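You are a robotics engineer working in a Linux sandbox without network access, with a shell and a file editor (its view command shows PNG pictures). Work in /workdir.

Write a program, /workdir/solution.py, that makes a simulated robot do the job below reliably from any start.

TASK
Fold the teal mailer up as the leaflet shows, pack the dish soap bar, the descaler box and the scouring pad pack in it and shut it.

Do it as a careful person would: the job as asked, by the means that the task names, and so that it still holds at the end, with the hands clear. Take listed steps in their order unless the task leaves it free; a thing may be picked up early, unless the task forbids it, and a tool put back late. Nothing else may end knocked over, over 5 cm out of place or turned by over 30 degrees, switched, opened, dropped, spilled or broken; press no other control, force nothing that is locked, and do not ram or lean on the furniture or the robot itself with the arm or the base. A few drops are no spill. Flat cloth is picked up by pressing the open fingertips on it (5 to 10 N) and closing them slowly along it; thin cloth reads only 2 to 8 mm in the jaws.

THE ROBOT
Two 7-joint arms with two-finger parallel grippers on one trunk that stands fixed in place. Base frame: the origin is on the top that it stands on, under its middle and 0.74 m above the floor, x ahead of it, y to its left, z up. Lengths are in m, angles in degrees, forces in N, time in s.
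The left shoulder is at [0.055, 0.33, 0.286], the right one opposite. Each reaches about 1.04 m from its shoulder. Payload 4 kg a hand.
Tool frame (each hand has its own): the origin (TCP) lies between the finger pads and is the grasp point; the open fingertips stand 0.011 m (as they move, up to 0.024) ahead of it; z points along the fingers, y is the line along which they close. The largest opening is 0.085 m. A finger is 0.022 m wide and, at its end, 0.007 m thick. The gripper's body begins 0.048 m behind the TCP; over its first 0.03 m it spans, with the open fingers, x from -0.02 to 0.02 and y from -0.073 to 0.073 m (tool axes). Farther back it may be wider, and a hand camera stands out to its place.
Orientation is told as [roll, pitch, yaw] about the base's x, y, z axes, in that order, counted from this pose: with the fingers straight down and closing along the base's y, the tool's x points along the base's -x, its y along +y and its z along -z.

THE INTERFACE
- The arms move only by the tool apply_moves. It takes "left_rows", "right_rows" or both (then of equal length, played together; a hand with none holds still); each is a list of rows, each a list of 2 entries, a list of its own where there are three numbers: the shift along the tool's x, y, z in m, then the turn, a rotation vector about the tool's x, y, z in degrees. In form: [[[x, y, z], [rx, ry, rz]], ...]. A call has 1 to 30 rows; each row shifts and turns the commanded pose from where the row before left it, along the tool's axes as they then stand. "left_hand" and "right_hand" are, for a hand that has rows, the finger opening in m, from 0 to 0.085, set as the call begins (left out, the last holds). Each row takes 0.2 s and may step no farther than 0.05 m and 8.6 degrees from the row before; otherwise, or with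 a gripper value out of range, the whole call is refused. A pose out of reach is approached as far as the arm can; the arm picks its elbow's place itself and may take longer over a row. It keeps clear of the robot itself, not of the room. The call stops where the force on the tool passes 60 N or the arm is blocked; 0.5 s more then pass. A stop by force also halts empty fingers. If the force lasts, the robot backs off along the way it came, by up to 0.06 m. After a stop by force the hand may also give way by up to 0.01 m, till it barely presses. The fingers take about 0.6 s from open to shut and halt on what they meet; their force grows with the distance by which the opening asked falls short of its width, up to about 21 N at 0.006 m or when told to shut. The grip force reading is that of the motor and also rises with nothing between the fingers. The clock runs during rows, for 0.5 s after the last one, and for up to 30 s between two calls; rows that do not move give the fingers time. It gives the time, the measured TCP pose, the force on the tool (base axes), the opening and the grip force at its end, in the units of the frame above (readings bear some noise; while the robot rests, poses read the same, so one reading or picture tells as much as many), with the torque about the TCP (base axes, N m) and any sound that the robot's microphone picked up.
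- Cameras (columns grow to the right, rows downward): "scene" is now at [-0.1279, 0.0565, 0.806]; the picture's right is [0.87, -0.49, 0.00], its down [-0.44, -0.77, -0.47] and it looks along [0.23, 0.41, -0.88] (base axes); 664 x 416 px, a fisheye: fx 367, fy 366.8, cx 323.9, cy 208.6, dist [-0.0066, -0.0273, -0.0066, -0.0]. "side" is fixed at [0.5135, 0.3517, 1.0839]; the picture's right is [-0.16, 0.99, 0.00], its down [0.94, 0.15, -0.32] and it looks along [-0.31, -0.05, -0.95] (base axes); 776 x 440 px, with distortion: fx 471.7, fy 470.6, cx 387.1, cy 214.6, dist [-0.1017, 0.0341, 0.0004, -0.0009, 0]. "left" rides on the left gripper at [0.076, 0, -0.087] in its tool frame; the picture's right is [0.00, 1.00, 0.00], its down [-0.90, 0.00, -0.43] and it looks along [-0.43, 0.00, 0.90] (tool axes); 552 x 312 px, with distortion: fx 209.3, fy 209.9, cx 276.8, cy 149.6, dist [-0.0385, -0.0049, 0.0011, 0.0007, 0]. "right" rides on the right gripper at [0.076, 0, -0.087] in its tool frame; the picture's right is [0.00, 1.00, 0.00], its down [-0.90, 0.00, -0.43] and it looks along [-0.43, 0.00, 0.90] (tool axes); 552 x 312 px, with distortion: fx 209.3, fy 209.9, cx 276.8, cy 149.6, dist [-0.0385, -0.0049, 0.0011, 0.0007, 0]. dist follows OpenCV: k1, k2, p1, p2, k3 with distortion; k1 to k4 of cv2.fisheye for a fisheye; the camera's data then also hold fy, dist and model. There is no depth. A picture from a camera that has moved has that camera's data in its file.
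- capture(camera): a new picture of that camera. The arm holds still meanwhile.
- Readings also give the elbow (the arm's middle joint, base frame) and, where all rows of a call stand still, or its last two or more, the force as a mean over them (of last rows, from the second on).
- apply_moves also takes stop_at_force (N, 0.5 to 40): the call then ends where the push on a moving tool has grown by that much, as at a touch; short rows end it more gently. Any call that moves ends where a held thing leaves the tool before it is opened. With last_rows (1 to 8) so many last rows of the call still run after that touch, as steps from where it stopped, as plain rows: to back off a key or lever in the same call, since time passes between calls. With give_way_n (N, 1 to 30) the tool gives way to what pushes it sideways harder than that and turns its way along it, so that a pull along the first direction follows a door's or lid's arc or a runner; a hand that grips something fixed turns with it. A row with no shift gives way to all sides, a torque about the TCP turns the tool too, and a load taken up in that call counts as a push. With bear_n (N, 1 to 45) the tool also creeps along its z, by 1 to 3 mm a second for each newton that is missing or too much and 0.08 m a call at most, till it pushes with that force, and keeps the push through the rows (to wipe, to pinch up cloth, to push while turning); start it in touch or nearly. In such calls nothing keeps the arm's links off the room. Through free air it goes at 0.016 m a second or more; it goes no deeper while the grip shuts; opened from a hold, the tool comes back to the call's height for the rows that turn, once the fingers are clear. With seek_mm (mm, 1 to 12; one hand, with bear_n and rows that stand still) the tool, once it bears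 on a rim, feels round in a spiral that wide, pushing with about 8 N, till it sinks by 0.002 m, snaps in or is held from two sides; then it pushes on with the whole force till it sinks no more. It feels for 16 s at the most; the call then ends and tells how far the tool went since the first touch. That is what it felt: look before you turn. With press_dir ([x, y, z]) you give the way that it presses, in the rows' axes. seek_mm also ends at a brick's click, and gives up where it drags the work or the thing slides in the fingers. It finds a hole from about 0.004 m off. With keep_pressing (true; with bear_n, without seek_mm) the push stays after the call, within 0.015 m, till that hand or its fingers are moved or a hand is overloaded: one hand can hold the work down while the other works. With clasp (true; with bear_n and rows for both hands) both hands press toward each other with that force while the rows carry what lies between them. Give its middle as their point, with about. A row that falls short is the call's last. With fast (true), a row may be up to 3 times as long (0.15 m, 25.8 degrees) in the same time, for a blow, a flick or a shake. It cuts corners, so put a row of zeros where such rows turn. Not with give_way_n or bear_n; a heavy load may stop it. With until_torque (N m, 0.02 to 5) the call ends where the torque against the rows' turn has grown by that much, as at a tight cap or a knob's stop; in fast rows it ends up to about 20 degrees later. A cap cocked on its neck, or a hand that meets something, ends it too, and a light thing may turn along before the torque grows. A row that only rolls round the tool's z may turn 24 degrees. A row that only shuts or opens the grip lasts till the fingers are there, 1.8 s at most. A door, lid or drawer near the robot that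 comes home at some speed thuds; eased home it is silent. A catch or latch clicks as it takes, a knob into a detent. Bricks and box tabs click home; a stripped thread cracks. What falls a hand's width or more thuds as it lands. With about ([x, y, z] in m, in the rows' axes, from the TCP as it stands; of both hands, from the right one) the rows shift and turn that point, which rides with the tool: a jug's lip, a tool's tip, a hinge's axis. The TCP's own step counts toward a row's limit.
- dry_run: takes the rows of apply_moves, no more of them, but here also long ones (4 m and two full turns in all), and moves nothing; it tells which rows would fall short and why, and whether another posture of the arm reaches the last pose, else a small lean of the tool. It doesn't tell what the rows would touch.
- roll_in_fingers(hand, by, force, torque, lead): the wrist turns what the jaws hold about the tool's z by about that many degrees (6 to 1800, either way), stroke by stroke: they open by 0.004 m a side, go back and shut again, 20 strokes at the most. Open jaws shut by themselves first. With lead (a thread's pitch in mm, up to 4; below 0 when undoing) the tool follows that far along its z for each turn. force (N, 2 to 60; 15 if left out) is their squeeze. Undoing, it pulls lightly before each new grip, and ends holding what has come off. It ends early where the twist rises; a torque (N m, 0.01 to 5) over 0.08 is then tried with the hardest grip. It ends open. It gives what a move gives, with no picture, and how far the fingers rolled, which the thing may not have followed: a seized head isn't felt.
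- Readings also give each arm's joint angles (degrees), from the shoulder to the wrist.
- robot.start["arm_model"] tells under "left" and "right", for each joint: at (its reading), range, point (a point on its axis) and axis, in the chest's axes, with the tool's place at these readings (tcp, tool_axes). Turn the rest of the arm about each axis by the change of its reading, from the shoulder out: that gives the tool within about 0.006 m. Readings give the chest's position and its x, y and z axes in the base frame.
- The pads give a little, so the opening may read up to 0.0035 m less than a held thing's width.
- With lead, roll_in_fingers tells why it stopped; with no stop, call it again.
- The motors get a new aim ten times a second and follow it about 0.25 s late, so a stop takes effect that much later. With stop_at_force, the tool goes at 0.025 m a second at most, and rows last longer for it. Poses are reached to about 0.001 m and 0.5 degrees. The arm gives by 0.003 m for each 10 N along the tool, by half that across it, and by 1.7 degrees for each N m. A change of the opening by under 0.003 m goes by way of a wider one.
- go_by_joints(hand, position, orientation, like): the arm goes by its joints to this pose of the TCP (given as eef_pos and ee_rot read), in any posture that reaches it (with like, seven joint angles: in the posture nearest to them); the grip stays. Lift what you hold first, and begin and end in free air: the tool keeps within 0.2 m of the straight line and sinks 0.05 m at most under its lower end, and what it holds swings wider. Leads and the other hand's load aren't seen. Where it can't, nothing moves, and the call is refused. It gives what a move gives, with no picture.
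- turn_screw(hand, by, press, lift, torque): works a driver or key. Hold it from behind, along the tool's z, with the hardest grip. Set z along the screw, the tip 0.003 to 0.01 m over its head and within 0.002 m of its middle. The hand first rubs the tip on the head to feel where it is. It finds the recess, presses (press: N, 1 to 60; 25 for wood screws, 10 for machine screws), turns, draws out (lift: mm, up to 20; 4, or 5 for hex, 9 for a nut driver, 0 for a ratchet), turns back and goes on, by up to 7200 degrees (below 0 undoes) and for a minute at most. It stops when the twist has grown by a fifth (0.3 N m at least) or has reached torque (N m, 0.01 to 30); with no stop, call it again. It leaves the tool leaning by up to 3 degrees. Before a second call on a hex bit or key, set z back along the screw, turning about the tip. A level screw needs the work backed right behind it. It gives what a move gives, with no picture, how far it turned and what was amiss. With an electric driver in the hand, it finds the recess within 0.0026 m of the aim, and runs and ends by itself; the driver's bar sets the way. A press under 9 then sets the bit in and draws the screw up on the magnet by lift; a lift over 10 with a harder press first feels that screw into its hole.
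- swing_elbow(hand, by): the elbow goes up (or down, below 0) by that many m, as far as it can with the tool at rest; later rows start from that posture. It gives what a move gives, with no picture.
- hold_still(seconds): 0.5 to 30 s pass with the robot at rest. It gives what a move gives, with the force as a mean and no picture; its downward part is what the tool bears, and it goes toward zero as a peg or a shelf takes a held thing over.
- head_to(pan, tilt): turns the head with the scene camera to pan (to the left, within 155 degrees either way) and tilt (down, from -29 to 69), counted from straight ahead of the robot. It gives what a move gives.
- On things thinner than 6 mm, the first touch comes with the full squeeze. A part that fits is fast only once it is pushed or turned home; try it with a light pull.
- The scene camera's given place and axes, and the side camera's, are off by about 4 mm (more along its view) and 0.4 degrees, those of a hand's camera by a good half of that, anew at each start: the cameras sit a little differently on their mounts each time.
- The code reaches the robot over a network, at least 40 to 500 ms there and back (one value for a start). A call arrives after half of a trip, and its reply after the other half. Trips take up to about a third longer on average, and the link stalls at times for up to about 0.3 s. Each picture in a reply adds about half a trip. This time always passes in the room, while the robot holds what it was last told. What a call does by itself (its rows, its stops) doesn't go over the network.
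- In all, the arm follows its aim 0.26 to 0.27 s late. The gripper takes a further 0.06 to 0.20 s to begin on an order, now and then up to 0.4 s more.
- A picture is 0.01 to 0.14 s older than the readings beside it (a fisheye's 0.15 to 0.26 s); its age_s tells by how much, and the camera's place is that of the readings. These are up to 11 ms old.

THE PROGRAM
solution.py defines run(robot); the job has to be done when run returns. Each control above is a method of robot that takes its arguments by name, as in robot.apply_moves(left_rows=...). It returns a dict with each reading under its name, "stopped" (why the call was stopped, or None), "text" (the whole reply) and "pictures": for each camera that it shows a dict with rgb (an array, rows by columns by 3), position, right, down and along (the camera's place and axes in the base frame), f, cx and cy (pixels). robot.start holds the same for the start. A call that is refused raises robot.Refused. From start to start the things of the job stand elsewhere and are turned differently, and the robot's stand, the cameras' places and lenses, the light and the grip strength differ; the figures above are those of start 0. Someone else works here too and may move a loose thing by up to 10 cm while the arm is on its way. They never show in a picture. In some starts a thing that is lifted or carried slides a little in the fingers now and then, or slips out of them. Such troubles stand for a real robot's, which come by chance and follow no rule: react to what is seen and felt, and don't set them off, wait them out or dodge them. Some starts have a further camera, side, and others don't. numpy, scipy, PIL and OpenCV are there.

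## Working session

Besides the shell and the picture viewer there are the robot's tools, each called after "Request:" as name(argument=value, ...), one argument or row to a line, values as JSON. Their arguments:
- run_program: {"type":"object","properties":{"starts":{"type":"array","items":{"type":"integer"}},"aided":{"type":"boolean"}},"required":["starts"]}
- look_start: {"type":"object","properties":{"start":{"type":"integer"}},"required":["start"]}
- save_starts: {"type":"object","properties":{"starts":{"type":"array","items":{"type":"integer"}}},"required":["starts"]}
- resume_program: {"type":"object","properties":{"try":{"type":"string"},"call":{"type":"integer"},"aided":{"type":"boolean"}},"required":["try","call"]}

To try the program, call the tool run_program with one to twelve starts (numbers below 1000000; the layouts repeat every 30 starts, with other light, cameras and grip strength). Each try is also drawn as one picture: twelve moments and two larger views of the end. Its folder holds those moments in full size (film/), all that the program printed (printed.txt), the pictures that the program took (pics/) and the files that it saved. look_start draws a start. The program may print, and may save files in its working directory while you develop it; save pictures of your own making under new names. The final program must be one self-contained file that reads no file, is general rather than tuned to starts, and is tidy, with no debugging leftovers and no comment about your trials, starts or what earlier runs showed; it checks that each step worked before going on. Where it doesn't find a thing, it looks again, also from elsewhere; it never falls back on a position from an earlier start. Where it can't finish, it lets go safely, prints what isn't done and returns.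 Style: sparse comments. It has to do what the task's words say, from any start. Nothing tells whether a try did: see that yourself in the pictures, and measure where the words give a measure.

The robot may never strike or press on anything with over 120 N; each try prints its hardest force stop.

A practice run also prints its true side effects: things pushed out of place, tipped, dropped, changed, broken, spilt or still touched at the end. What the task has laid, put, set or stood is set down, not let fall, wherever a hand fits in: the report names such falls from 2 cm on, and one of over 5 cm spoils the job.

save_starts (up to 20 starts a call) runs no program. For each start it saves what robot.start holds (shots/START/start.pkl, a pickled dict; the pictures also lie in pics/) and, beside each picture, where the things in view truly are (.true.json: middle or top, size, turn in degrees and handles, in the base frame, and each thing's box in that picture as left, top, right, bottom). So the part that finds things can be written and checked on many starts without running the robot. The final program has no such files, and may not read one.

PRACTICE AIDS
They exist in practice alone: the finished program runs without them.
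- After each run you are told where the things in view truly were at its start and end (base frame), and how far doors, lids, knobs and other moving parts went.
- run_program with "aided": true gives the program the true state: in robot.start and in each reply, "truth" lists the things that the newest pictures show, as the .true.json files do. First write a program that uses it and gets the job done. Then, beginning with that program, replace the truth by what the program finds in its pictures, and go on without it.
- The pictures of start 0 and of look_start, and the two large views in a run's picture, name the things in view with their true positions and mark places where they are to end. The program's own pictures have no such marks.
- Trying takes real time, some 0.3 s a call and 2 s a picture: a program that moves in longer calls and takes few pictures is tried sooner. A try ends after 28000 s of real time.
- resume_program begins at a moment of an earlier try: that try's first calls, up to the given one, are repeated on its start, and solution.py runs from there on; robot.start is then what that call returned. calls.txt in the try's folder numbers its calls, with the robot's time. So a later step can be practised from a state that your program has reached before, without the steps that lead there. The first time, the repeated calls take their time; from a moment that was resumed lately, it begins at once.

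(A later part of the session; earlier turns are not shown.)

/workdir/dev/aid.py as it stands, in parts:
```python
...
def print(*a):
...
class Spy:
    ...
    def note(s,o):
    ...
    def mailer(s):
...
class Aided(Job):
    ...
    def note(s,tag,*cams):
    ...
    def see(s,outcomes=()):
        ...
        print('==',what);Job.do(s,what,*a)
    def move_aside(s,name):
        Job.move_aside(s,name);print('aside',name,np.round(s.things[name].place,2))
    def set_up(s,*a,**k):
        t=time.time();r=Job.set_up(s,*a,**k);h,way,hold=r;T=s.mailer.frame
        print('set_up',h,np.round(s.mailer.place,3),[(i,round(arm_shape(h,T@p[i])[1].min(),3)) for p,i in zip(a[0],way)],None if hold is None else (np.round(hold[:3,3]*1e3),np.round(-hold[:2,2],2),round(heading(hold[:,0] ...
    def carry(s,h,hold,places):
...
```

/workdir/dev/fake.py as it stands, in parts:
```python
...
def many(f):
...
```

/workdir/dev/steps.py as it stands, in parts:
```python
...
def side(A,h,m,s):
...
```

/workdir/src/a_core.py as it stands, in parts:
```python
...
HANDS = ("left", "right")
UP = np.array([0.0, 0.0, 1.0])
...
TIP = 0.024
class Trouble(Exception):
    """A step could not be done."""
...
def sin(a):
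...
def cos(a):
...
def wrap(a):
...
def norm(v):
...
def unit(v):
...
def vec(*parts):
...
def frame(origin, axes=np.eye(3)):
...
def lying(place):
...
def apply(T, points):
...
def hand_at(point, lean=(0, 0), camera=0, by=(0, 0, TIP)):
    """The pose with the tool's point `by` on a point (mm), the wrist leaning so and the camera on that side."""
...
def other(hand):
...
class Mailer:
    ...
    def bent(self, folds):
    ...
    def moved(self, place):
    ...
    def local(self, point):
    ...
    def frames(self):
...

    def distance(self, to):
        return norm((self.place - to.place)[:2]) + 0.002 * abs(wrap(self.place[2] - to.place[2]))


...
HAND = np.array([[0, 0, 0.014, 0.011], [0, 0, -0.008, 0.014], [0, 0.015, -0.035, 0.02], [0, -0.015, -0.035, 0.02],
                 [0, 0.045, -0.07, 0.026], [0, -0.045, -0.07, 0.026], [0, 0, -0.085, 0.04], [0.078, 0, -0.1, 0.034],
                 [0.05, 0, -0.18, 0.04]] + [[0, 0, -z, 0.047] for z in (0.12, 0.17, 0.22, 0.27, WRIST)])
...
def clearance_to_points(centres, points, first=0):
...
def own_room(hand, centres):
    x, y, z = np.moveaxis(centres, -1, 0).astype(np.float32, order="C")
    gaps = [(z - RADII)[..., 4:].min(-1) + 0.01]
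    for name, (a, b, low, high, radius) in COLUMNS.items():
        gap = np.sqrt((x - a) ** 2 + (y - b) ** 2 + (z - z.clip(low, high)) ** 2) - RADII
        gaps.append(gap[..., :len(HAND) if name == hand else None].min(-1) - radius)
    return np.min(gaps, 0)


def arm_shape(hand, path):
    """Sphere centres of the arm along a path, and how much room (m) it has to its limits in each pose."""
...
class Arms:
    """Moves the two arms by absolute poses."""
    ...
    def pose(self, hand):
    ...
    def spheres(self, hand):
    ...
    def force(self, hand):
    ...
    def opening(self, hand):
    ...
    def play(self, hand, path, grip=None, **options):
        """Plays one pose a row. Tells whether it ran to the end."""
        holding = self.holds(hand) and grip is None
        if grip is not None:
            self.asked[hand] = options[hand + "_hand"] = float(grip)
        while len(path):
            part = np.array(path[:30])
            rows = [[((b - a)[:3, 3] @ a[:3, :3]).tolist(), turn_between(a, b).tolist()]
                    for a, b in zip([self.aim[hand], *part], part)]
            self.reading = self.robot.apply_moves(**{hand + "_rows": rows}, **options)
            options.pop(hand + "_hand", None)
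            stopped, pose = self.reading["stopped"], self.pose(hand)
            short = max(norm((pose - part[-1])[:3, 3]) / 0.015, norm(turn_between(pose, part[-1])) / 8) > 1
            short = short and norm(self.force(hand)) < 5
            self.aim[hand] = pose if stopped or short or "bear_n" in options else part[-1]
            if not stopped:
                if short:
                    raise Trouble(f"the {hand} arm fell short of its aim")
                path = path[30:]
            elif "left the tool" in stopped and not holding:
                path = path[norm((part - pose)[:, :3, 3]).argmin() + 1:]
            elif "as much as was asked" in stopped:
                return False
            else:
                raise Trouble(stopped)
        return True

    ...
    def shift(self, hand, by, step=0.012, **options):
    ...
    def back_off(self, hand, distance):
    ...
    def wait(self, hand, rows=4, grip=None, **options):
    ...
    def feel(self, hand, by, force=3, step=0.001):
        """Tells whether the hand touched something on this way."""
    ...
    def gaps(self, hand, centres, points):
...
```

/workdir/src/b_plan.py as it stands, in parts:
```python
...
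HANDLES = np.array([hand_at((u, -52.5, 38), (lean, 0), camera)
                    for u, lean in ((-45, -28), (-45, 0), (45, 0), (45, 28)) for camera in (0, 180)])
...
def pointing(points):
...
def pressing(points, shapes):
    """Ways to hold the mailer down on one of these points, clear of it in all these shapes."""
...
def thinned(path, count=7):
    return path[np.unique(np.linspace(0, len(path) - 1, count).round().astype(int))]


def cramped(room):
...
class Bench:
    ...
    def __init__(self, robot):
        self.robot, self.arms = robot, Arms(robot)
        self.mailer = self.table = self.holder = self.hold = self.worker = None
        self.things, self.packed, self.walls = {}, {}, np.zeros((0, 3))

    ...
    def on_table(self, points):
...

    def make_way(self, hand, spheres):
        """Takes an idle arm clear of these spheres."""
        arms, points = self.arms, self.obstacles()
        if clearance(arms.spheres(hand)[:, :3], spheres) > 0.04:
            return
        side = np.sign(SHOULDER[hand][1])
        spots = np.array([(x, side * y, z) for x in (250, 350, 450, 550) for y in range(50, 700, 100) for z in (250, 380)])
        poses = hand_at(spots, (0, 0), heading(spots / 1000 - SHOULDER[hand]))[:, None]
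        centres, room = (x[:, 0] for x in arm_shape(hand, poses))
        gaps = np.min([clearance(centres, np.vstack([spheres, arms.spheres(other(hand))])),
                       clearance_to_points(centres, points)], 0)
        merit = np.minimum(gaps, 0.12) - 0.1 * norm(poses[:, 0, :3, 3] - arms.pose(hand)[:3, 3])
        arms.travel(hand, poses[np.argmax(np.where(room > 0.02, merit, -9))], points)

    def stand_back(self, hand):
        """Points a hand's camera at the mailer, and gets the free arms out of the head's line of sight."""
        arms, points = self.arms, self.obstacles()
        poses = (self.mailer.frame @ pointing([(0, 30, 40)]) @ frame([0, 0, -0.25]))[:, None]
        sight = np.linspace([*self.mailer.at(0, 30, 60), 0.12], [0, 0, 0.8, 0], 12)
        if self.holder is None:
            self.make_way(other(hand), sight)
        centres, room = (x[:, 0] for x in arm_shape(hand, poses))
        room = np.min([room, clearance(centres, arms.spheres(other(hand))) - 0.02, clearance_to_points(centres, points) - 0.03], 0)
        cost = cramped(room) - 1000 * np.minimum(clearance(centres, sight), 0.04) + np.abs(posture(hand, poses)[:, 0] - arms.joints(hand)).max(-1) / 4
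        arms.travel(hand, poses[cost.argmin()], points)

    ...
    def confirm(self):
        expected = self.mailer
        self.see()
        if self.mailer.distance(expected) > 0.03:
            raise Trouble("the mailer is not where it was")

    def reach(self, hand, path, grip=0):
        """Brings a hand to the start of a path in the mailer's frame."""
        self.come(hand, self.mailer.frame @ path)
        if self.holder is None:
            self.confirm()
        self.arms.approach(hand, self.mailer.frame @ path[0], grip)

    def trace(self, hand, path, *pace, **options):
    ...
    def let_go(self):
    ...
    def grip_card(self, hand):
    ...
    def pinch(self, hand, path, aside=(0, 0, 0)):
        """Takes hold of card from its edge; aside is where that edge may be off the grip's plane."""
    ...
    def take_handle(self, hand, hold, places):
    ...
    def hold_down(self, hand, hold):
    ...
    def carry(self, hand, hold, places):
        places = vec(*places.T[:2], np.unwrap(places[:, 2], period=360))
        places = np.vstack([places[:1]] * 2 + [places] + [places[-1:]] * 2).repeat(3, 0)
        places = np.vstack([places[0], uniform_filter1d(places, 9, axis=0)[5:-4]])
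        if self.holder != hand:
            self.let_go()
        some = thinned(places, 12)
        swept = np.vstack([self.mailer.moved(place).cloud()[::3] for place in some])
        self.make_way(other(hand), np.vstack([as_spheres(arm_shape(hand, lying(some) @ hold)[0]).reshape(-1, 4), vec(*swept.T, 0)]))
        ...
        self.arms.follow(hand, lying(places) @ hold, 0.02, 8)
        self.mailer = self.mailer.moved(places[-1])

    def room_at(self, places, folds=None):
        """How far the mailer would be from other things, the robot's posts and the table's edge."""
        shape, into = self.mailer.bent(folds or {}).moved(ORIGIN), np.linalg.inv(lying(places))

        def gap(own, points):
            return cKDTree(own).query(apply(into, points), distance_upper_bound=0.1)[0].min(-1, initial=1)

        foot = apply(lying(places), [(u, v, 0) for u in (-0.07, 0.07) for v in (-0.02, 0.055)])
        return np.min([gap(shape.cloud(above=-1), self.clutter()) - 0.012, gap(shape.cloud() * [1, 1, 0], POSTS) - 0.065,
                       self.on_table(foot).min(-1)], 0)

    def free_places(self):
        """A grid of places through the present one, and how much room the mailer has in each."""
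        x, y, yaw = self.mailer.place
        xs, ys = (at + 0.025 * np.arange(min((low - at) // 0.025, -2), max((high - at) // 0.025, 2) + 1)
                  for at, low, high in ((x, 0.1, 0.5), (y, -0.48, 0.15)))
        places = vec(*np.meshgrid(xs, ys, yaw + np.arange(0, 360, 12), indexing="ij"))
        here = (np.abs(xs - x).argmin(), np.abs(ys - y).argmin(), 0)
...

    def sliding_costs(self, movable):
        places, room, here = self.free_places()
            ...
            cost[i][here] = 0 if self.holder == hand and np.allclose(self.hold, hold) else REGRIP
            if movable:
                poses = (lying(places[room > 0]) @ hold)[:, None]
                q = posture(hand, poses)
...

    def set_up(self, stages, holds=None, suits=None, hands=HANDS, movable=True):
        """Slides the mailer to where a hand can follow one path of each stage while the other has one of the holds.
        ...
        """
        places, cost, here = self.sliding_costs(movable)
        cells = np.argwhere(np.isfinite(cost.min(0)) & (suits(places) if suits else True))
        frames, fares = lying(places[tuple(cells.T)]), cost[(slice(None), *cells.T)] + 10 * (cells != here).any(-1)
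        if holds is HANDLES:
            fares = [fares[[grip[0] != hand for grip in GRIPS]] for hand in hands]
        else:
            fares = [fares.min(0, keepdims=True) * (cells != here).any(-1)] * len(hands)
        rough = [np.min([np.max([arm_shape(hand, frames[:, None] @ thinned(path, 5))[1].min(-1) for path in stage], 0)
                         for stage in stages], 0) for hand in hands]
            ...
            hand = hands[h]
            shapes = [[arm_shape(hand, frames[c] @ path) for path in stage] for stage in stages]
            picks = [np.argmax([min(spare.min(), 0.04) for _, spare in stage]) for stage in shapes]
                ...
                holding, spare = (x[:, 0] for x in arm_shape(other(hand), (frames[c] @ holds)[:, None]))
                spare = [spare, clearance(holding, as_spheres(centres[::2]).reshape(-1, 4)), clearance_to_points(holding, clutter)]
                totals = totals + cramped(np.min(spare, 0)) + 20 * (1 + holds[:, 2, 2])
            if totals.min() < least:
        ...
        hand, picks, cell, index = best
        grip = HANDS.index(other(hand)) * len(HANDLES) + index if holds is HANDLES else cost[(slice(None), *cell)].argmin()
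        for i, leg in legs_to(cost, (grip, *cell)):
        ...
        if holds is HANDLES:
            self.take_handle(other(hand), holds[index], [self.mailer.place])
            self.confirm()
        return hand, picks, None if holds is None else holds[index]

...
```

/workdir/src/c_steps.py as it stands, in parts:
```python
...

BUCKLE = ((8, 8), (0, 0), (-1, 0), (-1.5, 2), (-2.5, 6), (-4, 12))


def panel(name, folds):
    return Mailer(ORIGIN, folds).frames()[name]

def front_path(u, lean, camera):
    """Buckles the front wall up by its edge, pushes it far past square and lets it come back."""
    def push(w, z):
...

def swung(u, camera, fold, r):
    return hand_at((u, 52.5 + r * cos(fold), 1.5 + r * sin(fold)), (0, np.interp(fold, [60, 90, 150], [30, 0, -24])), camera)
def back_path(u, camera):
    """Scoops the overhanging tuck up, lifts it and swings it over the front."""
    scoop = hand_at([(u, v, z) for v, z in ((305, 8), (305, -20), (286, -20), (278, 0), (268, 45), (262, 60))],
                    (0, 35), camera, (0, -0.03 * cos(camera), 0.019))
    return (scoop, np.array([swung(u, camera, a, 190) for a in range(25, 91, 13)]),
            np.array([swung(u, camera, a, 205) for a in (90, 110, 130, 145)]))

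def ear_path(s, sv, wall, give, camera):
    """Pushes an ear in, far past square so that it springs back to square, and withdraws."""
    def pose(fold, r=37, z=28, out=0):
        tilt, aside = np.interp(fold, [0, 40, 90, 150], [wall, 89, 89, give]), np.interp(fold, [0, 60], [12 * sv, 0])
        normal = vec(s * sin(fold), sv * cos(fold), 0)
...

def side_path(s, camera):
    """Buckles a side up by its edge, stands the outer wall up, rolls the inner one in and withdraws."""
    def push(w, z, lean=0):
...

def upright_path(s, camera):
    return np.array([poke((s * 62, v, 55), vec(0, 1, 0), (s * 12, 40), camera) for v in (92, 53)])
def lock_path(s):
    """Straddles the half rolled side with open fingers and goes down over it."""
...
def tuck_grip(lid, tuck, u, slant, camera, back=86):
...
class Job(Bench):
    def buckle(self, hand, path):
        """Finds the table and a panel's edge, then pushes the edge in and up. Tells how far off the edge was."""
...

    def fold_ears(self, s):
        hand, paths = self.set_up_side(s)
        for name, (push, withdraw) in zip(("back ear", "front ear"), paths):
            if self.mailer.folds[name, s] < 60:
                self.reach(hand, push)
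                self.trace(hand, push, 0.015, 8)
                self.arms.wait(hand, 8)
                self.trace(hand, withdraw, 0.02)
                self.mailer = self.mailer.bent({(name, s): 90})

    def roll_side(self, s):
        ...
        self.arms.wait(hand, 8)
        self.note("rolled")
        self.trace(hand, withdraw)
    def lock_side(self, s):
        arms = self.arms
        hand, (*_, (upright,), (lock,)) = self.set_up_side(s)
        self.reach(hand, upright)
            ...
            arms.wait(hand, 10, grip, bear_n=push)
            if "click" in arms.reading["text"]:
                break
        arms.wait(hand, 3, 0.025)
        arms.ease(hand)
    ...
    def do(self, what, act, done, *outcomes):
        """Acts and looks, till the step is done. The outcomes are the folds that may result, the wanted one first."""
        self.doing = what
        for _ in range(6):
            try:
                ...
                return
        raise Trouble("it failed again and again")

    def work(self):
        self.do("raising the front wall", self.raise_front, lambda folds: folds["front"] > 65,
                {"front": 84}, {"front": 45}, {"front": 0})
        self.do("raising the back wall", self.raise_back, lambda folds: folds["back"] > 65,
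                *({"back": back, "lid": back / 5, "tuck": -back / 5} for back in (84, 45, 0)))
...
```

```bash
cd /workdir
cat > /tmp/t2.py <<'E'
import sys;sys.path.insert(0,'/workdir/dev');sys.argv=['x']
from fake import *
R=many('/workdir/runs/059_start3/readings.pkl')
class Rb:pass
for r in R:
    if 590<r['time_s']<650:
        b=Rb();b.start=r;A=Arms(b);L,Rr=A.spheres('left'),A.spheres('right')
        D=norm(L[:,None,:3]-Rr[None,:,:3])-L[:,None,3]-Rr[None,:,3]
        print(round(r['time_s']),np.round(r['left_eef_pos'],2),np.round(r['right_eef_pos'],2),round(D.min(),3),np.unravel_index(D.argmin(),D.shape),'other arm' in r['text'])
E
python3 /tmp/t2.py; python3 dev/rd.py 3 r 275 322;  python3 dev/rd.py 17 l 255 296; python3 dev/rd.py 25 l 400 470
```

```text
593 [ 0.39 -0.24  0.06] [ 0.35 -0.45  0.4 ] 0.242 (13, 5) False
596 [ 0.39 -0.22  0.06] [ 0.35 -0.45  0.4 ] 0.254 (13, 5) False
597 [ 0.39 -0.22  0.06] [ 0.35 -0.45  0.4 ] 0.255 (13, 5) False
599 [ 0.42 -0.2   0.12] [ 0.35 -0.45  0.4 ] 0.254 (12, 5) False
600 [ 0.44 -0.19  0.17] [ 0.35 -0.45  0.4 ] 0.255 (11, 5) False
601 [ 0.44 -0.19  0.17] [ 0.35 -0.45  0.4 ] 0.256 (11, 5) False
603 [ 0.44 -0.19  0.17] [ 0.25 -0.35  0.4 ] 0.247 (11, 7) False
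604 [ 0.44 -0.19  0.17] [ 0.25 -0.35  0.4 ] 0.247 (11, 7) False
605 [ 0.44 -0.19  0.17] [ 0.25 -0.35  0.4 ] 0.247 (11, 7) False
606 [ 0.44 -0.19  0.17] [ 0.25 -0.35  0.4 ] 0.247 (11, 7) False
608 [ 0.39 -0.22  0.22] [ 0.25 -0.35  0.4 ] 0.17 (11, 7) False
611 [ 0.31 -0.23  0.29] [ 0.25 -0.35  0.4 ] 0.081 (4, 5) False
614 [ 0.32 -0.17  0.18] [ 0.25 -0.35  0.4 ] 0.063 (13, 5) False
617 [ 0.34 -0.12  0.15] [ 0.25 -0.35  0.4 ] 0.071 (13, 5) False
618 [ 0.34 -0.12  0.15] [ 0.25 -0.35  0.4 ] 0.071 (13, 5) False
622 [ 0.28 -0.25  0.11] [ 0.25 -0.35  0.4 ] 0.05 (13, 22) False
624 [ 0.31 -0.25  0.06] [ 0.25 -0.35  0.4 ] 0.046 (13, 0) False
626 [ 0.31 -0.25  0.06] [ 0.25 -0.35  0.4 ] 0.047 (13, 0) False
627 [ 0.3  -0.26  0.06] [ 0.25 -0.35  0.4 ] 0.053 (13, 0) True
629 [ 0.3  -0.26  0.06] [ 0.25 -0.35  0.4 ] 0.054 (13, 0) False
631 [ 0.27 -0.27  0.12] [ 0.25 -0.35  0.4 ] 0.037 (14, 22) False
633 [ 0.36 -0.1   0.16] [ 0.25 -0.35  0.4 ] 0.08 (13, 5) False
634 [ 0.36 -0.11  0.16] [ 0.25 -0.35  0.4 ] 0.079 (13, 5) False
635 [ 0.36 -0.11  0.16] [ 0.25 -0.35  0.4 ] 0.079 (13, 5) False
636 [ 0.36 -0.11  0.16] [ 0.25 -0.35  0.4 ] 0.079 (13, 5) False
639 [ 0.37 -0.11  0.17] [ 0.25 -0.35  0.4 ] 0.173 (8, 5) False
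642 [ 0.45 -0.16  0.26] [ 0.25 -0.35  0.4 ] 0.196 (7, 5) False
643 [ 0.45 -0.16  0.26] [ 0.25 -0.35  0.4 ] 0.196 (7, 5) False
648 [ 0.45 -0.16  0.26] [ 0.25 -0.35  0.4 ] 0.196 (7, 5) False
648 [ 0.45 -0.16  0.26] [ 0.25 -0.35  0.4 ] 0.196 (7, 5) False
650 [ 0.45 -0.16  0.26] [ 0.25 -0.35  0.4 ] 0.196 (7, 5) False
276 111.7 140.7 404.9 | g 0.0 F 0.4 0.3 -0.3 
279 177.9 120.2 253.9 | g 0.0 F -0.5 -0.3 0.4 
282 206.5 83.1 166.4 | g 0.0 F -0.2 0.5 0.3 
284 219.4 43.2 102.0 | g 0.0 F -0.1 -0.8 0.5 
285 219.3 43.4 102.4 | g 0.0 F 0.8 0.8 -0.3 
287 163.2 92.1 27.9 | g 0.0 F 0.6 0.1 0.7 
292 59.0 31.7 28.6 | g 0.0 F 1.8 -0.6 0.3 
294 59.4 31.4 28.7 | g 0.0 F 0.8 -0.1 0.7 
297 177.0 19.1 27.9 | g 0.0 F -0.3 0.2 -0.1 
298 186.4 -7.2 98.0 | g 0.0 F 0.2 0.2 1.0 
300 140.4 -38.7 172.2 | g 0.0 F -0.0 -0.2 -0.6 
303 158.6 -113.7 97.3 | g 0.0 F -0.2 -0.1 0.8 
304 158.3 -113.5 97.4 | g 0.0 F -0.4 -0.3 -0.8 
306 163.1 -86.2 27.2 | g 0.0 F -0.7 -0.0 -1.1 
310 59.7 -27.7 28.7 | g 0.0 F -0.4 -0.7 -0.5 
313 59.6 -27.5 28.2 | g 0.0 F 0.3 -0.1 0.0 
315 177.1 -20.1 27.2 | g 0.0 F -0.4 0.5 0.7 
316 176.5 -19.6 102.8 | g 0.0 F -0.1 1.0 0.1 
318 256.9 -75.4 208.1 | g 0.0 F -1.1 0.5 -0.1 
321 147.0 30.6 242.2 | g 0.0 F 0.7 -0.1 0.0 
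322 165.2 30.4 242.2 | g 0.0 F -0.3 0.2 0.0 
257 208.7 154.9 101.9 | g 0.2 F 0.8 -0.6 0.2 
258 207.9 154.9 101.6 | g 0.2 F -0.3 -1.0 0.8 
260 162.5 96.2 27.8 | g 0.2 F -0.5 -0.2 0.0 
265 60.7 30.7 29.0 | g 0.2 F 1.2 -1.6 0.0 
267 60.1 31.4 28.7 | g 0.2 F 1.5 -1.1 0.0 
269 177.6 19.3 30.4 | g 0.2 F 0.2 -0.6 -0.1 
271 188.7 -4.6 97.9 | g 0.2 F 0.1 0.0 -0.5 
273 177.1 -68.6 101.7 | g 0.2 F -0.4 0.7 -1.5 
274 174.4 -111.7 97.0 | g 0.2 F 0.1 0.7 -0.3 
276 174.7 -111.7 97.4 | g 0.2 F -0.4 0.4 0.9 
277 163.1 -86.0 27.9 | g 0.2 F -0.4 0.6 -0.2 
283 59.6 -27.8 28.4 | g 0.2 F -1.0 0.5 -0.7 
285 59.7 -27.9 28.3 | g 0.2 F -1.7 0.9 0.2 
287 176.0 -19.4 28.2 | g 0.2 F -1.0 0.4 -0.6 
289 175.6 -19.5 104.3 | g 0.2 F 0.2 -0.2 0.5 
291 126.5 -73.0 378.5 | g 0.2 F -0.2 0.3 -0.1 
294 147.0 29.7 242.2 | g 0.2 F 0.7 0.3 0.6 
296 146.9 29.7 242.1 | g 0.2 F 0.9 0.2 0.7 
402 54.2 11.1 295.4 | g 0.0 F 0.2 0.4 0.2 
405 57.6 43.1 306.6 | g 0.0 F 0.6 0.1 0.2 
407 61.9 70.4 313.1 | g 0.0 F -0.5 -0.1 -0.3 
409 71.3 103.5 319.4 | g 0.0 F 0.3 -0.0 1.0 
412 106.8 96.2 289.6 | g 0.0 F 0.3 0.5 0.7 
414 125.6 90.1 276.6 | g 0.0 F 0.5 -0.4 0.0 
416 139.0 87.0 264.1 | g 0.0 F 0.4 -0.2 -0.9 
418 140.7 90.0 256.3 | g 0.0 F -1.1 0.4 -0.2 
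421 137.0 100.4 247.8 | g 0.0 F -0.2 0.1 1.4 
423 131.6 119.0 236.1 | g 0.0 F -0.1 -0.0 -0.1 
424 131.6 118.9 236.1 | g 0.0 F -0.0 0.7 0.5 
427 61.5 97.8 54.1 | g 0.0 F 1.3 -0.4 -0.9 
429 61.3 59.9 54.5 | g 0.0 F 0.7 2.8 -0.3 
431 61.6 59.8 54.6 | g 0.0 F 0.7 2.0 0.2 
433 62.7 97.1 55.4 | g 0.0 F -0.5 0.2 0.0 
435 129.5 119.3 237.7 | g 0.0 F -0.8 0.7 0.5 
438 427.3 97.4 112.4 | g 0.0 F 0.5 0.3 -0.2 
441 277.5 98.2 82.4 | g 0.0 F -0.3 0.1 0.8 
444 190.7 -6.9 116.5 | g 0.0 F -0.1 0.5 0.0 
445 190.6 -6.8 116.5 | g 0.0 F 0.8 -0.3 -0.5 
448 154.7 -4.2 68.1 | g 50.6 F -0.3 0.5 0.3 
452 89.6 -3.4 33.2 | g 50.9 F -1.5 -0.0 1.0 
454 88.1 -3.2 32.4 | g 16.9 F -4.1 -0.8 0.0 
456 87.2 -3.3 27.9 | g 20.0 F -3.2 0.2 -1.6 row 4 (
457 87.9 -3.5 13.6 | g 18.7 F -3.5 -0.4 2.3 
460 87.4 -3.8 11.3 | g 18.7 F -3.8 0.7 6.1 
463 89.8 -3.7 11.2 | g 11.9 F -0.3 1.0 7.5 
466 90.0 -3.8 11.1 | g 11.2 F 2.4 2.7 18.6 
469 90.0 -4.0 10.2 | g 10.8 F 4.5 2.2 31.9 
```

```bash
cd /workdir && head -5 runs/059_start25/calls.txt | cut -c1-120; cat > dev/times.py <<'E'
import sys,re,glob,collections
d=sorted(glob.glob('/workdir/runs/*_start'+sys.argv[1]))[-1]
T=collections.Counter();N=collections.Counter();t0=0
for l in open(d+'/calls.txt'):
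    m=re.search(r'([\d.]+) ?s',l);k=re.search(r'[a-z_]{6,}',l)
    if m and k:t=float(m[1]);T[k[0]]+=t-t0;N[k[0]]+=1;t0=t
print({k:(N[k],round(T[k])) for k in T})
E
python3 dev/times.py 25; cat > /tmp/t2.py <<'E'
import sys;sys.path.insert(0,'/workdir/dev');sys.argv=['x']
from fake import *
for s in (3,19,25):
    R=many('/workdir/runs/059_start%d/readings.pkl'%s)
    for h in HANDS:
        q=np.array([r[h+'_joint angles'] for r in R]);print(s,h,np.percentile(np.abs(q[:,2]),[50,80,90,97,100]))
E
python3 /tmp/t2.py; ls -la --time-style=full-iso runs/059_start{8,3,25}/log.txt runs/059_start25/start.pkl | cut -c30-
```

```text
1 1.9 s head_to
2 2.2 s capture
3 3.4 s apply_moves
4 5.0 s apply_moves
5 9.4 s go_by_joints
{'head_to': (1, 2), 'capture': (89, 41), 'apply_moves': (308, 659), 'go_by_joints': (115, 318)}
3 left [ 2.7  8.4  8.6  8.8 15.4]
3 right [ 1.2   4.7  10.39 25.1  38.1 ]
19 left [ 2.85 12.   12.2  27.9  58.2 ]
19 right [ 1.5    3.1    5.71  16.718 60.   ]
25 left [ 8.1   20.58  22.61  28.131 34.8  ]
25 right [13.5  16.74 18.8  18.9  30.  ]
 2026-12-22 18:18:03.203053123 +0000 runs/059_start25/log.txt
 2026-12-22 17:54:34.933425917 +0000 runs/059_start25/start.pkl
 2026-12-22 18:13:01.964654500 +0000 runs/059_start3/log.txt
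 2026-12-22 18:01:03.959802820 +0000 runs/059_start8/log.txt
```

```bash
cd /workdir && cat dev/e4.py dev/e5.py | cut -c1-220 | tail -32; cut -c1-130 runs/013*/log.txt | head -14; grep -n -A3 "def press" dev/lib0.py
```

```text
    p,R=b.cmd['left'];b.go('left',p+[0,0,0.05],grip=0);W,Q=mailer(b)
    RL=lean(Q,30,5,[0,1,0])
    via(b,'left',*tip(W(60,40,80),RL));b.go('left',*tip(W(60,40,12),RL));press(b,'left',25);W,Q=mailer(b)
    RR=lean(Q,-15,0,[0,-1,0]);off=np.array([-11,0,24])/1000
    def P(v,z,R=RR): return W(-25,v,z)-R@off,R
    via(b,'right',*P(-135,60))
    b.go('right',*P(-129,8),grip=0)
    touch(b,'right',dist=0.01);touch(b,'right',Q[:,1],4);b.show('edge')
    p0,R=b.cmd['right']
    arc=lambda a,r:Q@(rot([-a,0,0])@[0,-r,-0.0012])
    b.play({'right':[(p0+arc(a,0.071)-arc(0,0.0725),RR) for a in [0,0,2,5]+list(range(10,86,5))]});b.show('a85','left')
    b.go('right',*P(-70,90));b.go('right',*P(-135,70));b.show('rel')
    RR=lean(Q,-15,-30,[0,-1,0]);b.go('right',*P(-125,25,RR));b.show('behind','left')
    def A(a): t=np.radians(a);return P(-52.5-55*np.cos(t)-1.5*np.sin(t),1.5+55*np.sin(t)-1.5*np.cos(t),lean(Q,-15,np.interp(a,[90,140],[-30,-10]),[0,-1,0]))
    for a1 in (130,140,150):
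        b.play({'right':[A(a) for a in np.linspace(30,a1,20)]+[A(a1)]*4});b.show(f'a{a1}','left')
        b.play({'right':[A(a) for a in np.linspace(a1,30,10)]});b.show('rel')
    b.go('left',*tip(W(160,40,120),lean(Q,30,5,[0,1,0])))
    via(b,'left',*campose(W(330,60,130),W(0,60,20),[0,0,1]))
    W,Q=mailer(b);RR=lean(Q,0,0,[0,-1,0])
    b.go('right',*tip(W(0,-120,110),RR),grip=0.06);b.go('right',*tip(W(0,-52.5,110),RR));b.go('right',*tip(W(0,-52.5,35),RR));still(b,'right',5,grips={'right':0});b.show('pinched','left')
    for z,l in((65,0),(65,-20),(110,-20),(110,-30)):
        b.go('right',*tip(W(0,-52.5,z),lean(Q,0,l,[0,-1,0])),step=0.01,ang=4);still(b,'right',15);b.show(f'lift {z} {l}','left');print(b.last['right_mean force'],b.last['right_gripper_width'])
def run(robot):
    b=Bot(robot);W,Q=mailer(b)
    via(b,'right',[0.45,-0.5,0.25],rpy([0,0,180]))
    RL=lean(Q,0,0,[0,-1,0])
    via(b,'left',*tip(W(0,30,80),RL));b.show('start','left')
    for g,n,d,a in((0.07,6,[0.03,0,0],0),(0.07,6,[0,0,0],-12),(0.07,15,[0.03,0,0],0),(0.07,15,[0,0,0],12),(0.07,3,[0,-0.03,0],0),(0.07,3,[0,0,0],-12),(0.085,8,[0,-0.03,0],0),(0.085,8,[0,0,0],12),(0,8,[0,-0.03,0],0)):
        p,R=b.cmd['left'];b.go('left',[p[0],p[1],0.034],grip=g)
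        touch(b,'left',dist=0.025);still(b,'left',5,bear_n=n);b.sync('left');p,R=b.cmd['left']
        b.play({'left':[(p+np.array(d)*t,rot([0,0,a*t])@R) for t in np.linspace(0.1,1,10)]},bear_n=n);b.sync('left');b.show(f'drag {g} {n} {d} {a}')
start 10.9 FL [-0.5  0.1 -0.2] FR [0.  0.4 0.7] M253,-19,93 t0 
drag 0.07 6 [0.03, 0, 0] 0 20.3 FL [0.2 2.3 6.3] FR [-0.1 -0.5 -0.3] M274,-19,93 t0 
drag 0.07 6 [0, 0, 0] -12 29.0 FL [-0.7  0.5  5.3] FR [-0.3 -0.3  0.1] M274,-19,93 t0 
drag 0.07 15 [0.03, 0, 0] 0 37.5 FL [ 0.1  4.8 11.1] FR [-0.3  0.3 -0.3] M298,-21,93 t0 
go left err 0.009 ['stopped in row 1 (left hand): the held thing left the tool; the commanded pose is now the measured one']
drag 0.07 15 [0, 0, 0] 12 45.4 FL [ 1.  -1.3 15.4] FR [ 0.3 -0.9  0.1] M298,-21,93 t0 
go left err 0.012 ['stopped in row 1 (left hand): the held thing left the tool; the commanded pose is now the measured one']
drag 0.07 3 [0, -0.03, 0] 0 52.6 FL [1.9 0.4 3.1] FR [0.1 0.3 0.2] M298,-31,93 t0 
drag 0.07 3 [0, 0, 0] -12 61.8 FL [0.6 0.5 4.3] FR [-0.2  0.3  0.3] M298,-31,93 t0 
drag 0.085 8 [0, -0.03, 0] 0 72.4 FL [ 3.6 -0.3  3.2] FR [0.1 0.7 0. ] M299,-47,92 t0 
drag 0.085 8 [0, 0, 0] 12 82.1 FL [ 0.5 -0.8  8.2] FR [ 0.6 -0.1 -0.5] M299,-47,92 t0 
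drag 0 8 [0, -0.03, 0] 0 89.5 FL [3.5 0.  8. ] FR [-0.2  0.3  0. ] M300,-64,92 t0 
90:def press(b,h,n):
91-    R=b.cmd[h][1];touch(b,h,dist=0.025);b.play({h:[b.cmd[h]]*6},bear_n=n,keep_pressing=True,press_dir=list(R.T@[0,0,-1.]));b.sync(h)
```

```bash
cd /workdir && python3 dev/rd.py 3 r 540 562 | tail -7; python3 - <<'E'
s=open('src/a_core.py').read()
s=s.replace("short = short and norm(self.force(hand)) < 5","short = short and norm(self.force(hand)) < 5 and \"bear_n\" not in options")
s=s.replace('''        gaps.append(gap[..., :len(HAND) if name == hand else None].min(-1) - radius)''','''        gaps.append(gap[..., :len(HAND) if name == hand else None].min(-1) - radius - 0.03 * (name == other(hand)))''')
open('src/a_core.py','w').write(s)

s=open('src/b_plan.py').read()
s=s.replace("spheres) > 0.04:\n            return","spheres) > 0.075:\n            return").replace("np.minimum(gaps, 0.12) - 0.1","np.minimum(gaps, 0.15) - 0.1")
s=s.replace('''        if self.holder is None:
            self.confirm()
''','''        self.confirm()
''')
s=s.replace('''        self.see()
        if self.mailer.distance(expected) > 0.03:
''','''        self.see()
        if self.holder and norm((self.mailer.frame @ self.hold - self.arms.pose(self.holder))[:3, 3]) > 0.012:
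            self.hold = np.linalg.inv(self.mailer.frame) @ self.arms.pose(self.holder)
        if self.mailer.distance(expected) > 0.03:
''')
s=s.replace('''        self.mailer = self.mailer.moved(places[-1])
''','''        self.mailer = self.mailer.moved(places[-1])
        self.arms.wait(hand, 2, 0.008)
        self.grip_card(hand)

    def drag(self, place):
        """Slides the flat blank under a fingertip. It follows only in part."""
        arms, way = self.arms, (place - self.mailer.place) * [1, 1, 0]
        way = unit(way) * min(1.4 * norm(way), 0.11)
        holds = frame(-0.02 * unit(way) @ self.mailer.axes) @ pointing([(0, 20, 11)])
        paths = frame([0 * way, way]) @ self.mailer.frame @ holds[:, None]
        cost = np.array([cramped(arm_shape(hand, paths)[1].min(-1)) + 20 * holds[:, 2, 2] for hand in HANDS])
        h, i = np.unravel_index(cost.argmin(), cost.shape)
        self.let_go()
        self.reach(HANDS[h], holds[i][None])
        arms.wait(HANDS[h], 8, bear_n=15, press_dir=(-holds[i, 2, :3]).tolist())
        arms.shift(HANDS[h], way, 0.004, bear_n=15, press_dir=(-holds[i, 2, :3]).tolist())
        self.stand_back(HANDS[h])
        self.see()
''')
s=s.replace("def sliding_costs(self, movable):","def sliding_costs(self, flat):")
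s=s.replace('''            if movable:
                poses''','''            if flat:
                toll[i, ..., 0] = 1 + cramped(room[..., 0]) / 20
            else:
                poses''')
s=s.replace("hands=HANDS, movable=True):","hands=HANDS, drags=0):").replace("self.sliding_costs(movable)","self.sliding_costs(drags > 0)")
s=s.replace('''        grip = HANDS.index(other(hand))''','''        if drags and cell != here:
            if drags == 1:
                raise Trouble("the blank does not follow the finger")
            self.drag(places[cell])
            return self.set_up(stages, holds, suits, hands, drags - 1)
        grip = HANDS.index(other(hand))''')
s=s.replace("            self.take_handle(other(hand), holds[index], [self.mailer.place])\n            self.confirm()\n","            self.take_handle(other(hand), holds[index], [self.mailer.place])\n")
# the fingertips may go under the table's top only beyond its edge
s=s.replace('''    def set_up(self''','''    def arm_along(self, hand, path):
        """As arm_shape, but the fingertips may sink below the table's top only beyond its front edge."""
        centres, room = arm_shape(hand, path)
        tips = path[..., :3, 3] + TIP * path[..., :3, 2]
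        beyond = tips[..., :2] @ self.table[0, :2] + self.table[0, 2]
        return centres, np.where(tips[..., 2] < -0.004, np.minimum(room, 2 * (beyond - 0.022)), room)

    def set_up(self''')
s=s.replace("np.max([arm_shape(hand, frames[:, None] @ thinned(path, 5))","np.max([self.arm_along(hand, frames[:, None] @ thinned(path, 5))").replace("shapes = [[arm_shape(hand, frames[c] @ path)","shapes = [[self.arm_along(hand, frames[c] @ path)")
s=s.replace('''    return path[np.unique(np.linspace(0, len(path) - 1, count).round().astype(int))]''','''    return path[np.union1d(np.linspace(0, len(path) - 1, count).round().astype(int), path[:, 2, 3].argmin())]''')
s=s.replace("clearance_to_points(holding, clutter)]\n","clearance_to_points(holding, clutter),\n                         self.on_table(holding[:, 0]) + np.where(holds[:, 2, 3] > 0.04, 1, -0.01)]\n")
s=s.replace("+ 10 * (cells != here).any(-1)\n","+ 10 * (cells != here).any(-1)\n        dislike = sum(25 * (mailer.distance(places[tuple(cells.T)]) < 0.05) for mailer in self.failed[1:])\n")
s=s.replace("        rough = [np.min(","        fares = np.array(fares) + dislike\n        rough = [np.min(")
s=s.replace("self.things, self.packed, self.walls = {}, {}, np.zeros((0, 3))","self.things, self.packed, self.failed, self.walls = {}, {}, [], np.zeros((0, 3))")
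s=s.replace("self.mailer.distance(expected)","self.mailer.distance(expected.place)")
s=s.replace("for u in (-0.07, 0.07) for v in (-0.02, 0.055)]","for u in (-0.08, 0.08) for v in (-0.025, 0.045)]")
open('src/b_plan.py','w').write(s)
s=open('src/a_core.py').read()
s=s.replace('''    def distance(self, to):
        return norm((self.place - to.place)[:2]) + 0.002 * abs(wrap(self.place[2] - to.place[2]))''','''    def distance(self, place):
        return norm((self.place - place)[..., :2]) + 0.002 * np.abs(wrap(self.place[2] - place[..., 2]))''')
open('src/a_core.py','w').write(s)

s=open('src/c_steps.py').read()
s=s.replace('''BUCKLE = ((8, 8), (0, 0), (-1, 0), (-1.5, 2), (-2.5, 6), (-4, 12))


''','')
a=s.index('def front_path');b=s.index('def swung')
s=s[:a]+'''def pushing(out, aside, turn, w, z, lean, high=0):
    """Shut fingers that lean towards the heading out and push the other way with their narrow side, so high above the tip."""
    way = vec(cos(out), sin(out))
    return hand_at((*(w * way + aside), z), lean * way, out + turn, (-0.011 * cos(turn), 0, TIP - high / 1000))


def scoop(edge):
    return [(edge + 20, 30, 35, 16), (edge + 20, -8, 35, 16), (edge - 2, -9, 35, 16)]


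def wall_path(sv, u, turn):
    """Pushes the front or back wall far past square, and lets it come back. The front one is first scooped up."""
    def arc(fold):
        return 52.5 + 57 * cos(fold) + 1.5 * sin(fold), 1.5 + 57 * sin(fold) - 1.5 * cos(fold), np.interp(fold, [50, 100, 140], leans)

    leans = (20, 0, 0) if sv < 0 else (55, 35, 0)
    rise = [arc(a) for a in range(50, 95, 10)]
    if sv < 0:
        rise = scoop(125) + [(52.5 + 70.5 * cos(a), 72 * sin(a), 35 - a / 3, 16) for a in range(0, 95, 10)]
    return [np.array([pushing(90 * sv, (u, 0), turn, *stop) for stop in stops])
            for stops in (rise + [arc(a) for a in range(100, 141, 8)], map(arc, (125, 110, 90, 70, 55)))]


'''+s[b:]
s=s.replace("swung(u, camera, a, 190) for a in range(25, 91, 13)","swung(u, camera, a, 199) for a in range(25, 91, 13)").replace("for a in (90, 110, 130, 145)","for a in (90, 110, 125, 138)")
s=s.replace("    scoop = hand_at([(u, v, z)","    under = hand_at([(u, v, z)").replace("    return (scoop, np.array([swung","    return (under, np.array([swung")
s=s.replace("np.interp(fold, [0, 60], [12 * sv, 0])","sv * np.interp(fold, [0, 60, 90, 140], [12, 0, 0, -8])")
a=s.index('def side_path');b=s.index('def upright_path')
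s=s[:a]+'''def side_path(s, v, turn):
    """Scoops a side up by its overhanging end, stands the outer wall up, rolls the inner one in and withdraws."""
    def pull(w, z, lean):
        return hand_at((s * w, -10, z), (s * lean, -14), 90 - 90 * s + turn, (0.011 * cos(turn), 0, TIP))

    rise = scoop(243) + [(w, z, 35, 16) for w, z in ((240, 19), (236, 38), (229, 56), (220, 73), (206, 91), (190, 105))]
    stand = [(w, z, 30) for w, z in ((160, 100), (135, 86), (112, 91), (93.4, 93.5))]
    stand = [pushing(90 - 90 * s, (0, v if stop in rise else -15), turn, *stop) for stop in rise + stand]
    roll = [pull(*p) for p in ((104, 110, 15), (80, 114, 8), (62, 100, 0), (48, 80, 0), (54, 58, 0), (65, 38, -4),
                               (76, 30, -7), (79, 28, -8))]
    return tuple(map(np.array, (stand, roll, [roll[5], roll[4], pull(52, 80, 0), pull(60, 115, 0)])))


'''+s[b:]
a=s.index('    def buckle(');b=s.index('    def fold_ears')
s=s[:a]+'''    def push_wall(self, hand, push, withdraw, sv):
        self.reach(hand, push)
        self.trace(hand, push, 0.01)
        self.arms.wait(hand, 20, bear_n=14, press_dir=(vec(0, -sv * sin(35), -cos(35)) @ push[-1, :3, :3]).tolist())
        self.note("over", "scene")
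        self.trace(hand, withdraw)

    def raise_front(self):
        paths = [wall_path(-1, u, turn) for u in (35, -35) for turn in (0, 180)]
        holds = pressing([(u, 38, 3) for u in (-65, 65)], [{"front": a} for a in range(10, 150, 15)])
        hand, (pick,), hold = self.set_up([[np.vstack(path) for path in paths]], holds, drags=8)
        self.hold_down(other(hand), hold)
        self.push_wall(hand, *paths[pick], -1)

    def raise_back(self):
        arms, folds = self.arms, self.mailer.folds
        grips = [(u, camera) for u in (0, -45, 45) for camera in (0, 180)]
        pushes = [wall_path(1, u, 0) for u in (0, -45, 45)]
        holds = pressing([(-158, 0, 3), (158, 0, 3)], [{"front": 86, "back": a, "lid": 10} for a in range(10, 150, 8)])
        hand, picks, hold = self.set_up(
            [[np.vstack(back_path(*grip)) for grip in grips], [np.vstack(path) for path in pushes]], holds,
            lambda places: self.beyond(apply(lying(places), [(-0.055, 0.262, 0), (0.055, 0.262, 0)])).min(-1) > 0)
        (u, camera), (under, lift, over) = grips[picks[0]], back_path(*grips[picks[0]])
        self.hold_down(other(hand), hold)
        if folds["back"] < 58:
            if folds["back"] + folds["lid"] < 20:
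                self.reach(hand, np.vstack([under, lift, over]), 0.06)
                if not self.trace(hand, under[1:3], 0.004, stop_at_force=6):
                    raise Trouble("no way under the tuck")
                self.trace(hand, under[3:], 0.01)
                self.grip_card(hand)
            else:
                lift = lift[-1:]
                self.pinch(hand, np.vstack([[tuck_grip(folds["lid"], folds["tuck"], u, 0, camera, folds["back"])], over]))
            self.trace(hand, lift, 0.03, 5)
            arms.wait(hand)
            arms.feel(hand, 0.02 * UP)
            r = self.mailer.local(arms.aim[hand][:3, 3] - TIP * UP)[2] - 1
            self.trace(hand, [swung(u, camera, a, r) for a in np.linspace(95, 138, 9)], 0.015)
            arms.wait(hand, 8)
            self.note("pulled r=%.0f" % r, "scene")
            self.trace(hand, [swung(u, camera, a, r - 2) for a in range(130, 89, -5)], 0.02)
            arms.wait(hand, 3, 0.04)
            arms.back_off(hand, 0.062)
            self.mailer = self.mailer.bent({"back": 74, "lid": 12, "tuck": -12})
        self.push_wall(hand, *pushes[picks[1]], 1)

    def set_up_side(self, s, first):
        stages = [[ear_path(s, 1, self.mailer.folds["back"], 82, camera) for camera in (270, 90)], [ear_path(s, -1, 90, 90, 270)],
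                  [side_path(s, v, turn) for v in (-15, -33, 33) for turn in (0, 180)],
                  [[upright_path(s, camera)] for camera in (90, 90 - 90 * s)], [[lock_path(s)]]][first:]
        hand, picks, _ = self.set_up([[np.vstack(path) for path in stage] for stage in stages], HANDLES)
        return hand, [stage[i] for stage, i in zip(stages, picks)]

'''+s[b:]
s=s.replace("        hand, paths = self.set_up_side(s)\n        for name","        hand, paths = self.set_up_side(s, 0)\n        for name")
s=s.replace('''        hand, paths = self.set_up_side(s)
        buckle, stand, roll, withdraw = paths[2]
        self.reach(hand, np.vstack(paths[2]))
        if self.mailer.folds["inner", s] < 15:
            stand = self.buckle(hand, buckle) @ stand
        self.trace(hand, stand)
        self.arms.wait(hand, 5)
''','''        hand, ((stand, roll, withdraw), *_) = self.set_up_side(s, 2)
        self.reach(hand, np.vstack([stand, roll]))
        self.trace(hand, stand[:9], 0.01)
        self.note("lifted", "scene")
        self.trace(hand, stand[9:], 0.01)
        self.arms.wait(hand, 5)
        self.note("stood", "scene")
''').replace('self.note("rolled")','self.note("rolled", hand)')
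s=s.replace("hand, (*_, (upright,), (lock,)) = self.set_up_side(s)","hand, ((upright,), (lock,)) = self.set_up_side(s, 3)")
s=s.replace('''            if "click" in arms.reading["text"]:
                break
''','''            self.note("g%.1f z%.1f" % (arms.opening(hand) * 1000, arms.pose(hand)[2, 3] * 1000 - 24), *["scene"][:grip is not None])
            if "click" in arms.reading["text"] or push > 6 and arms.opening(hand) > 0.0105:
                break
''')
s=s.replace('''        self.doing = what
        for _ in range(6):''','''        self.doing, self.failed = what, []
        for _ in range(5):''').replace('''                return
        raise Trouble("it failed again''','''                return
            self.failed.append(self.mailer)
        raise Trouble("it failed again''')
s=s.replace('folds["front"] > 65','folds["front"] > 72').replace('folds["back"] > 65','folds["back"] > 72')
open('src/c_steps.py','w').write(s)
s=open('src/b_plan.py').read()
s=s.replace('''        beyond = tips[..., :2] @ self.table[0, :2] + self.table[0, 2]
''','').replace("2 * (beyond - 0.022)","2 * (self.beyond(tips) - 0.022)")
s=s.replace('''    def make_way(''','''    def beyond(self, points):
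        return points[..., :2] @ self.table[0, :2] + self.table[0, 2]

    def make_way(''')
open('src/b_plan.py','w').write(s)
s=open('dev/aid.py').read()
s=s.replace("    def move_aside(s","    def drag(s,place):\n        p=s.mailer.place;Job.drag(s,place)\n        if s.fake:s.mailer=s.mailer.moved(p+(place-p)*min(.95,.075/norm(place-p)))\n        print('drag',np.round(place,3),np.round(s.mailer.place,3))\n    def move_aside(s")
s=s.replace("[(i,round(arm_shape(h,T@p[i])[1].min(),3)) for p,i in zip(a[0],way)]","way,min(round(s.arm_along(h,T@p[i])[1].min(),3) for p,i in zip(a[0],way))")
open('dev/aid.py','w').write(s)
E
dev/mk e30; export OMP_NUM_THREADS=1; F="grep -v ^held | uniq -w 30 | cut -c1-70 | head -32"; python3 dev/fake.py s '(3,)' "$F" > /tmp/a & python3 dev/fake.py s '(4,)' "$F" > /tmp/b; wait; cat /tmp/a /tmp/b
```

```text
546 89.8 -3.6 32.7 | g 50.4 F -1.1 1.5 0.1 
548 89.8 -3.7 32.7 | g 17.8 F -1.2 -0.1 -0.3 
550 89.4 -3.5 11.1 | g 17.8 F -1.4 0.2 0.8 
553 89.4 -2.8 10.1 | g 17.8 F -0.8 0.0 5.7 
556 89.5 -2.8 10.0 | g 9.1 F -1.6 -0.7 6.4 
559 89.4 -2.5 7.9 | g 9.1 F -1.0 -3.9 20.0 
561 89.8 -3.4 8.7 | g 25.3 F 0.1 0.4 2.3 
3 == raising the front wall
drag [  0.394  -0.399 102.   ] [  0.391  -0.399 102.   ]
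set_up right [  0.391  -0.399 102.   ] [3] 0.01 (array([79., 38., 22.]
== raising the back wall
carry right 14 [  0.366  -0.399 318.   ]
IndexError('too many indices for array: array is 2-dimensional, but 3 
9.8 s
4 == raising the front wall
aside scouring pad pack [  0.33   0.19 300.  ]
Trouble('it failed again and again') [('run', 1298), ('work', 1162), (
21.8 s
```

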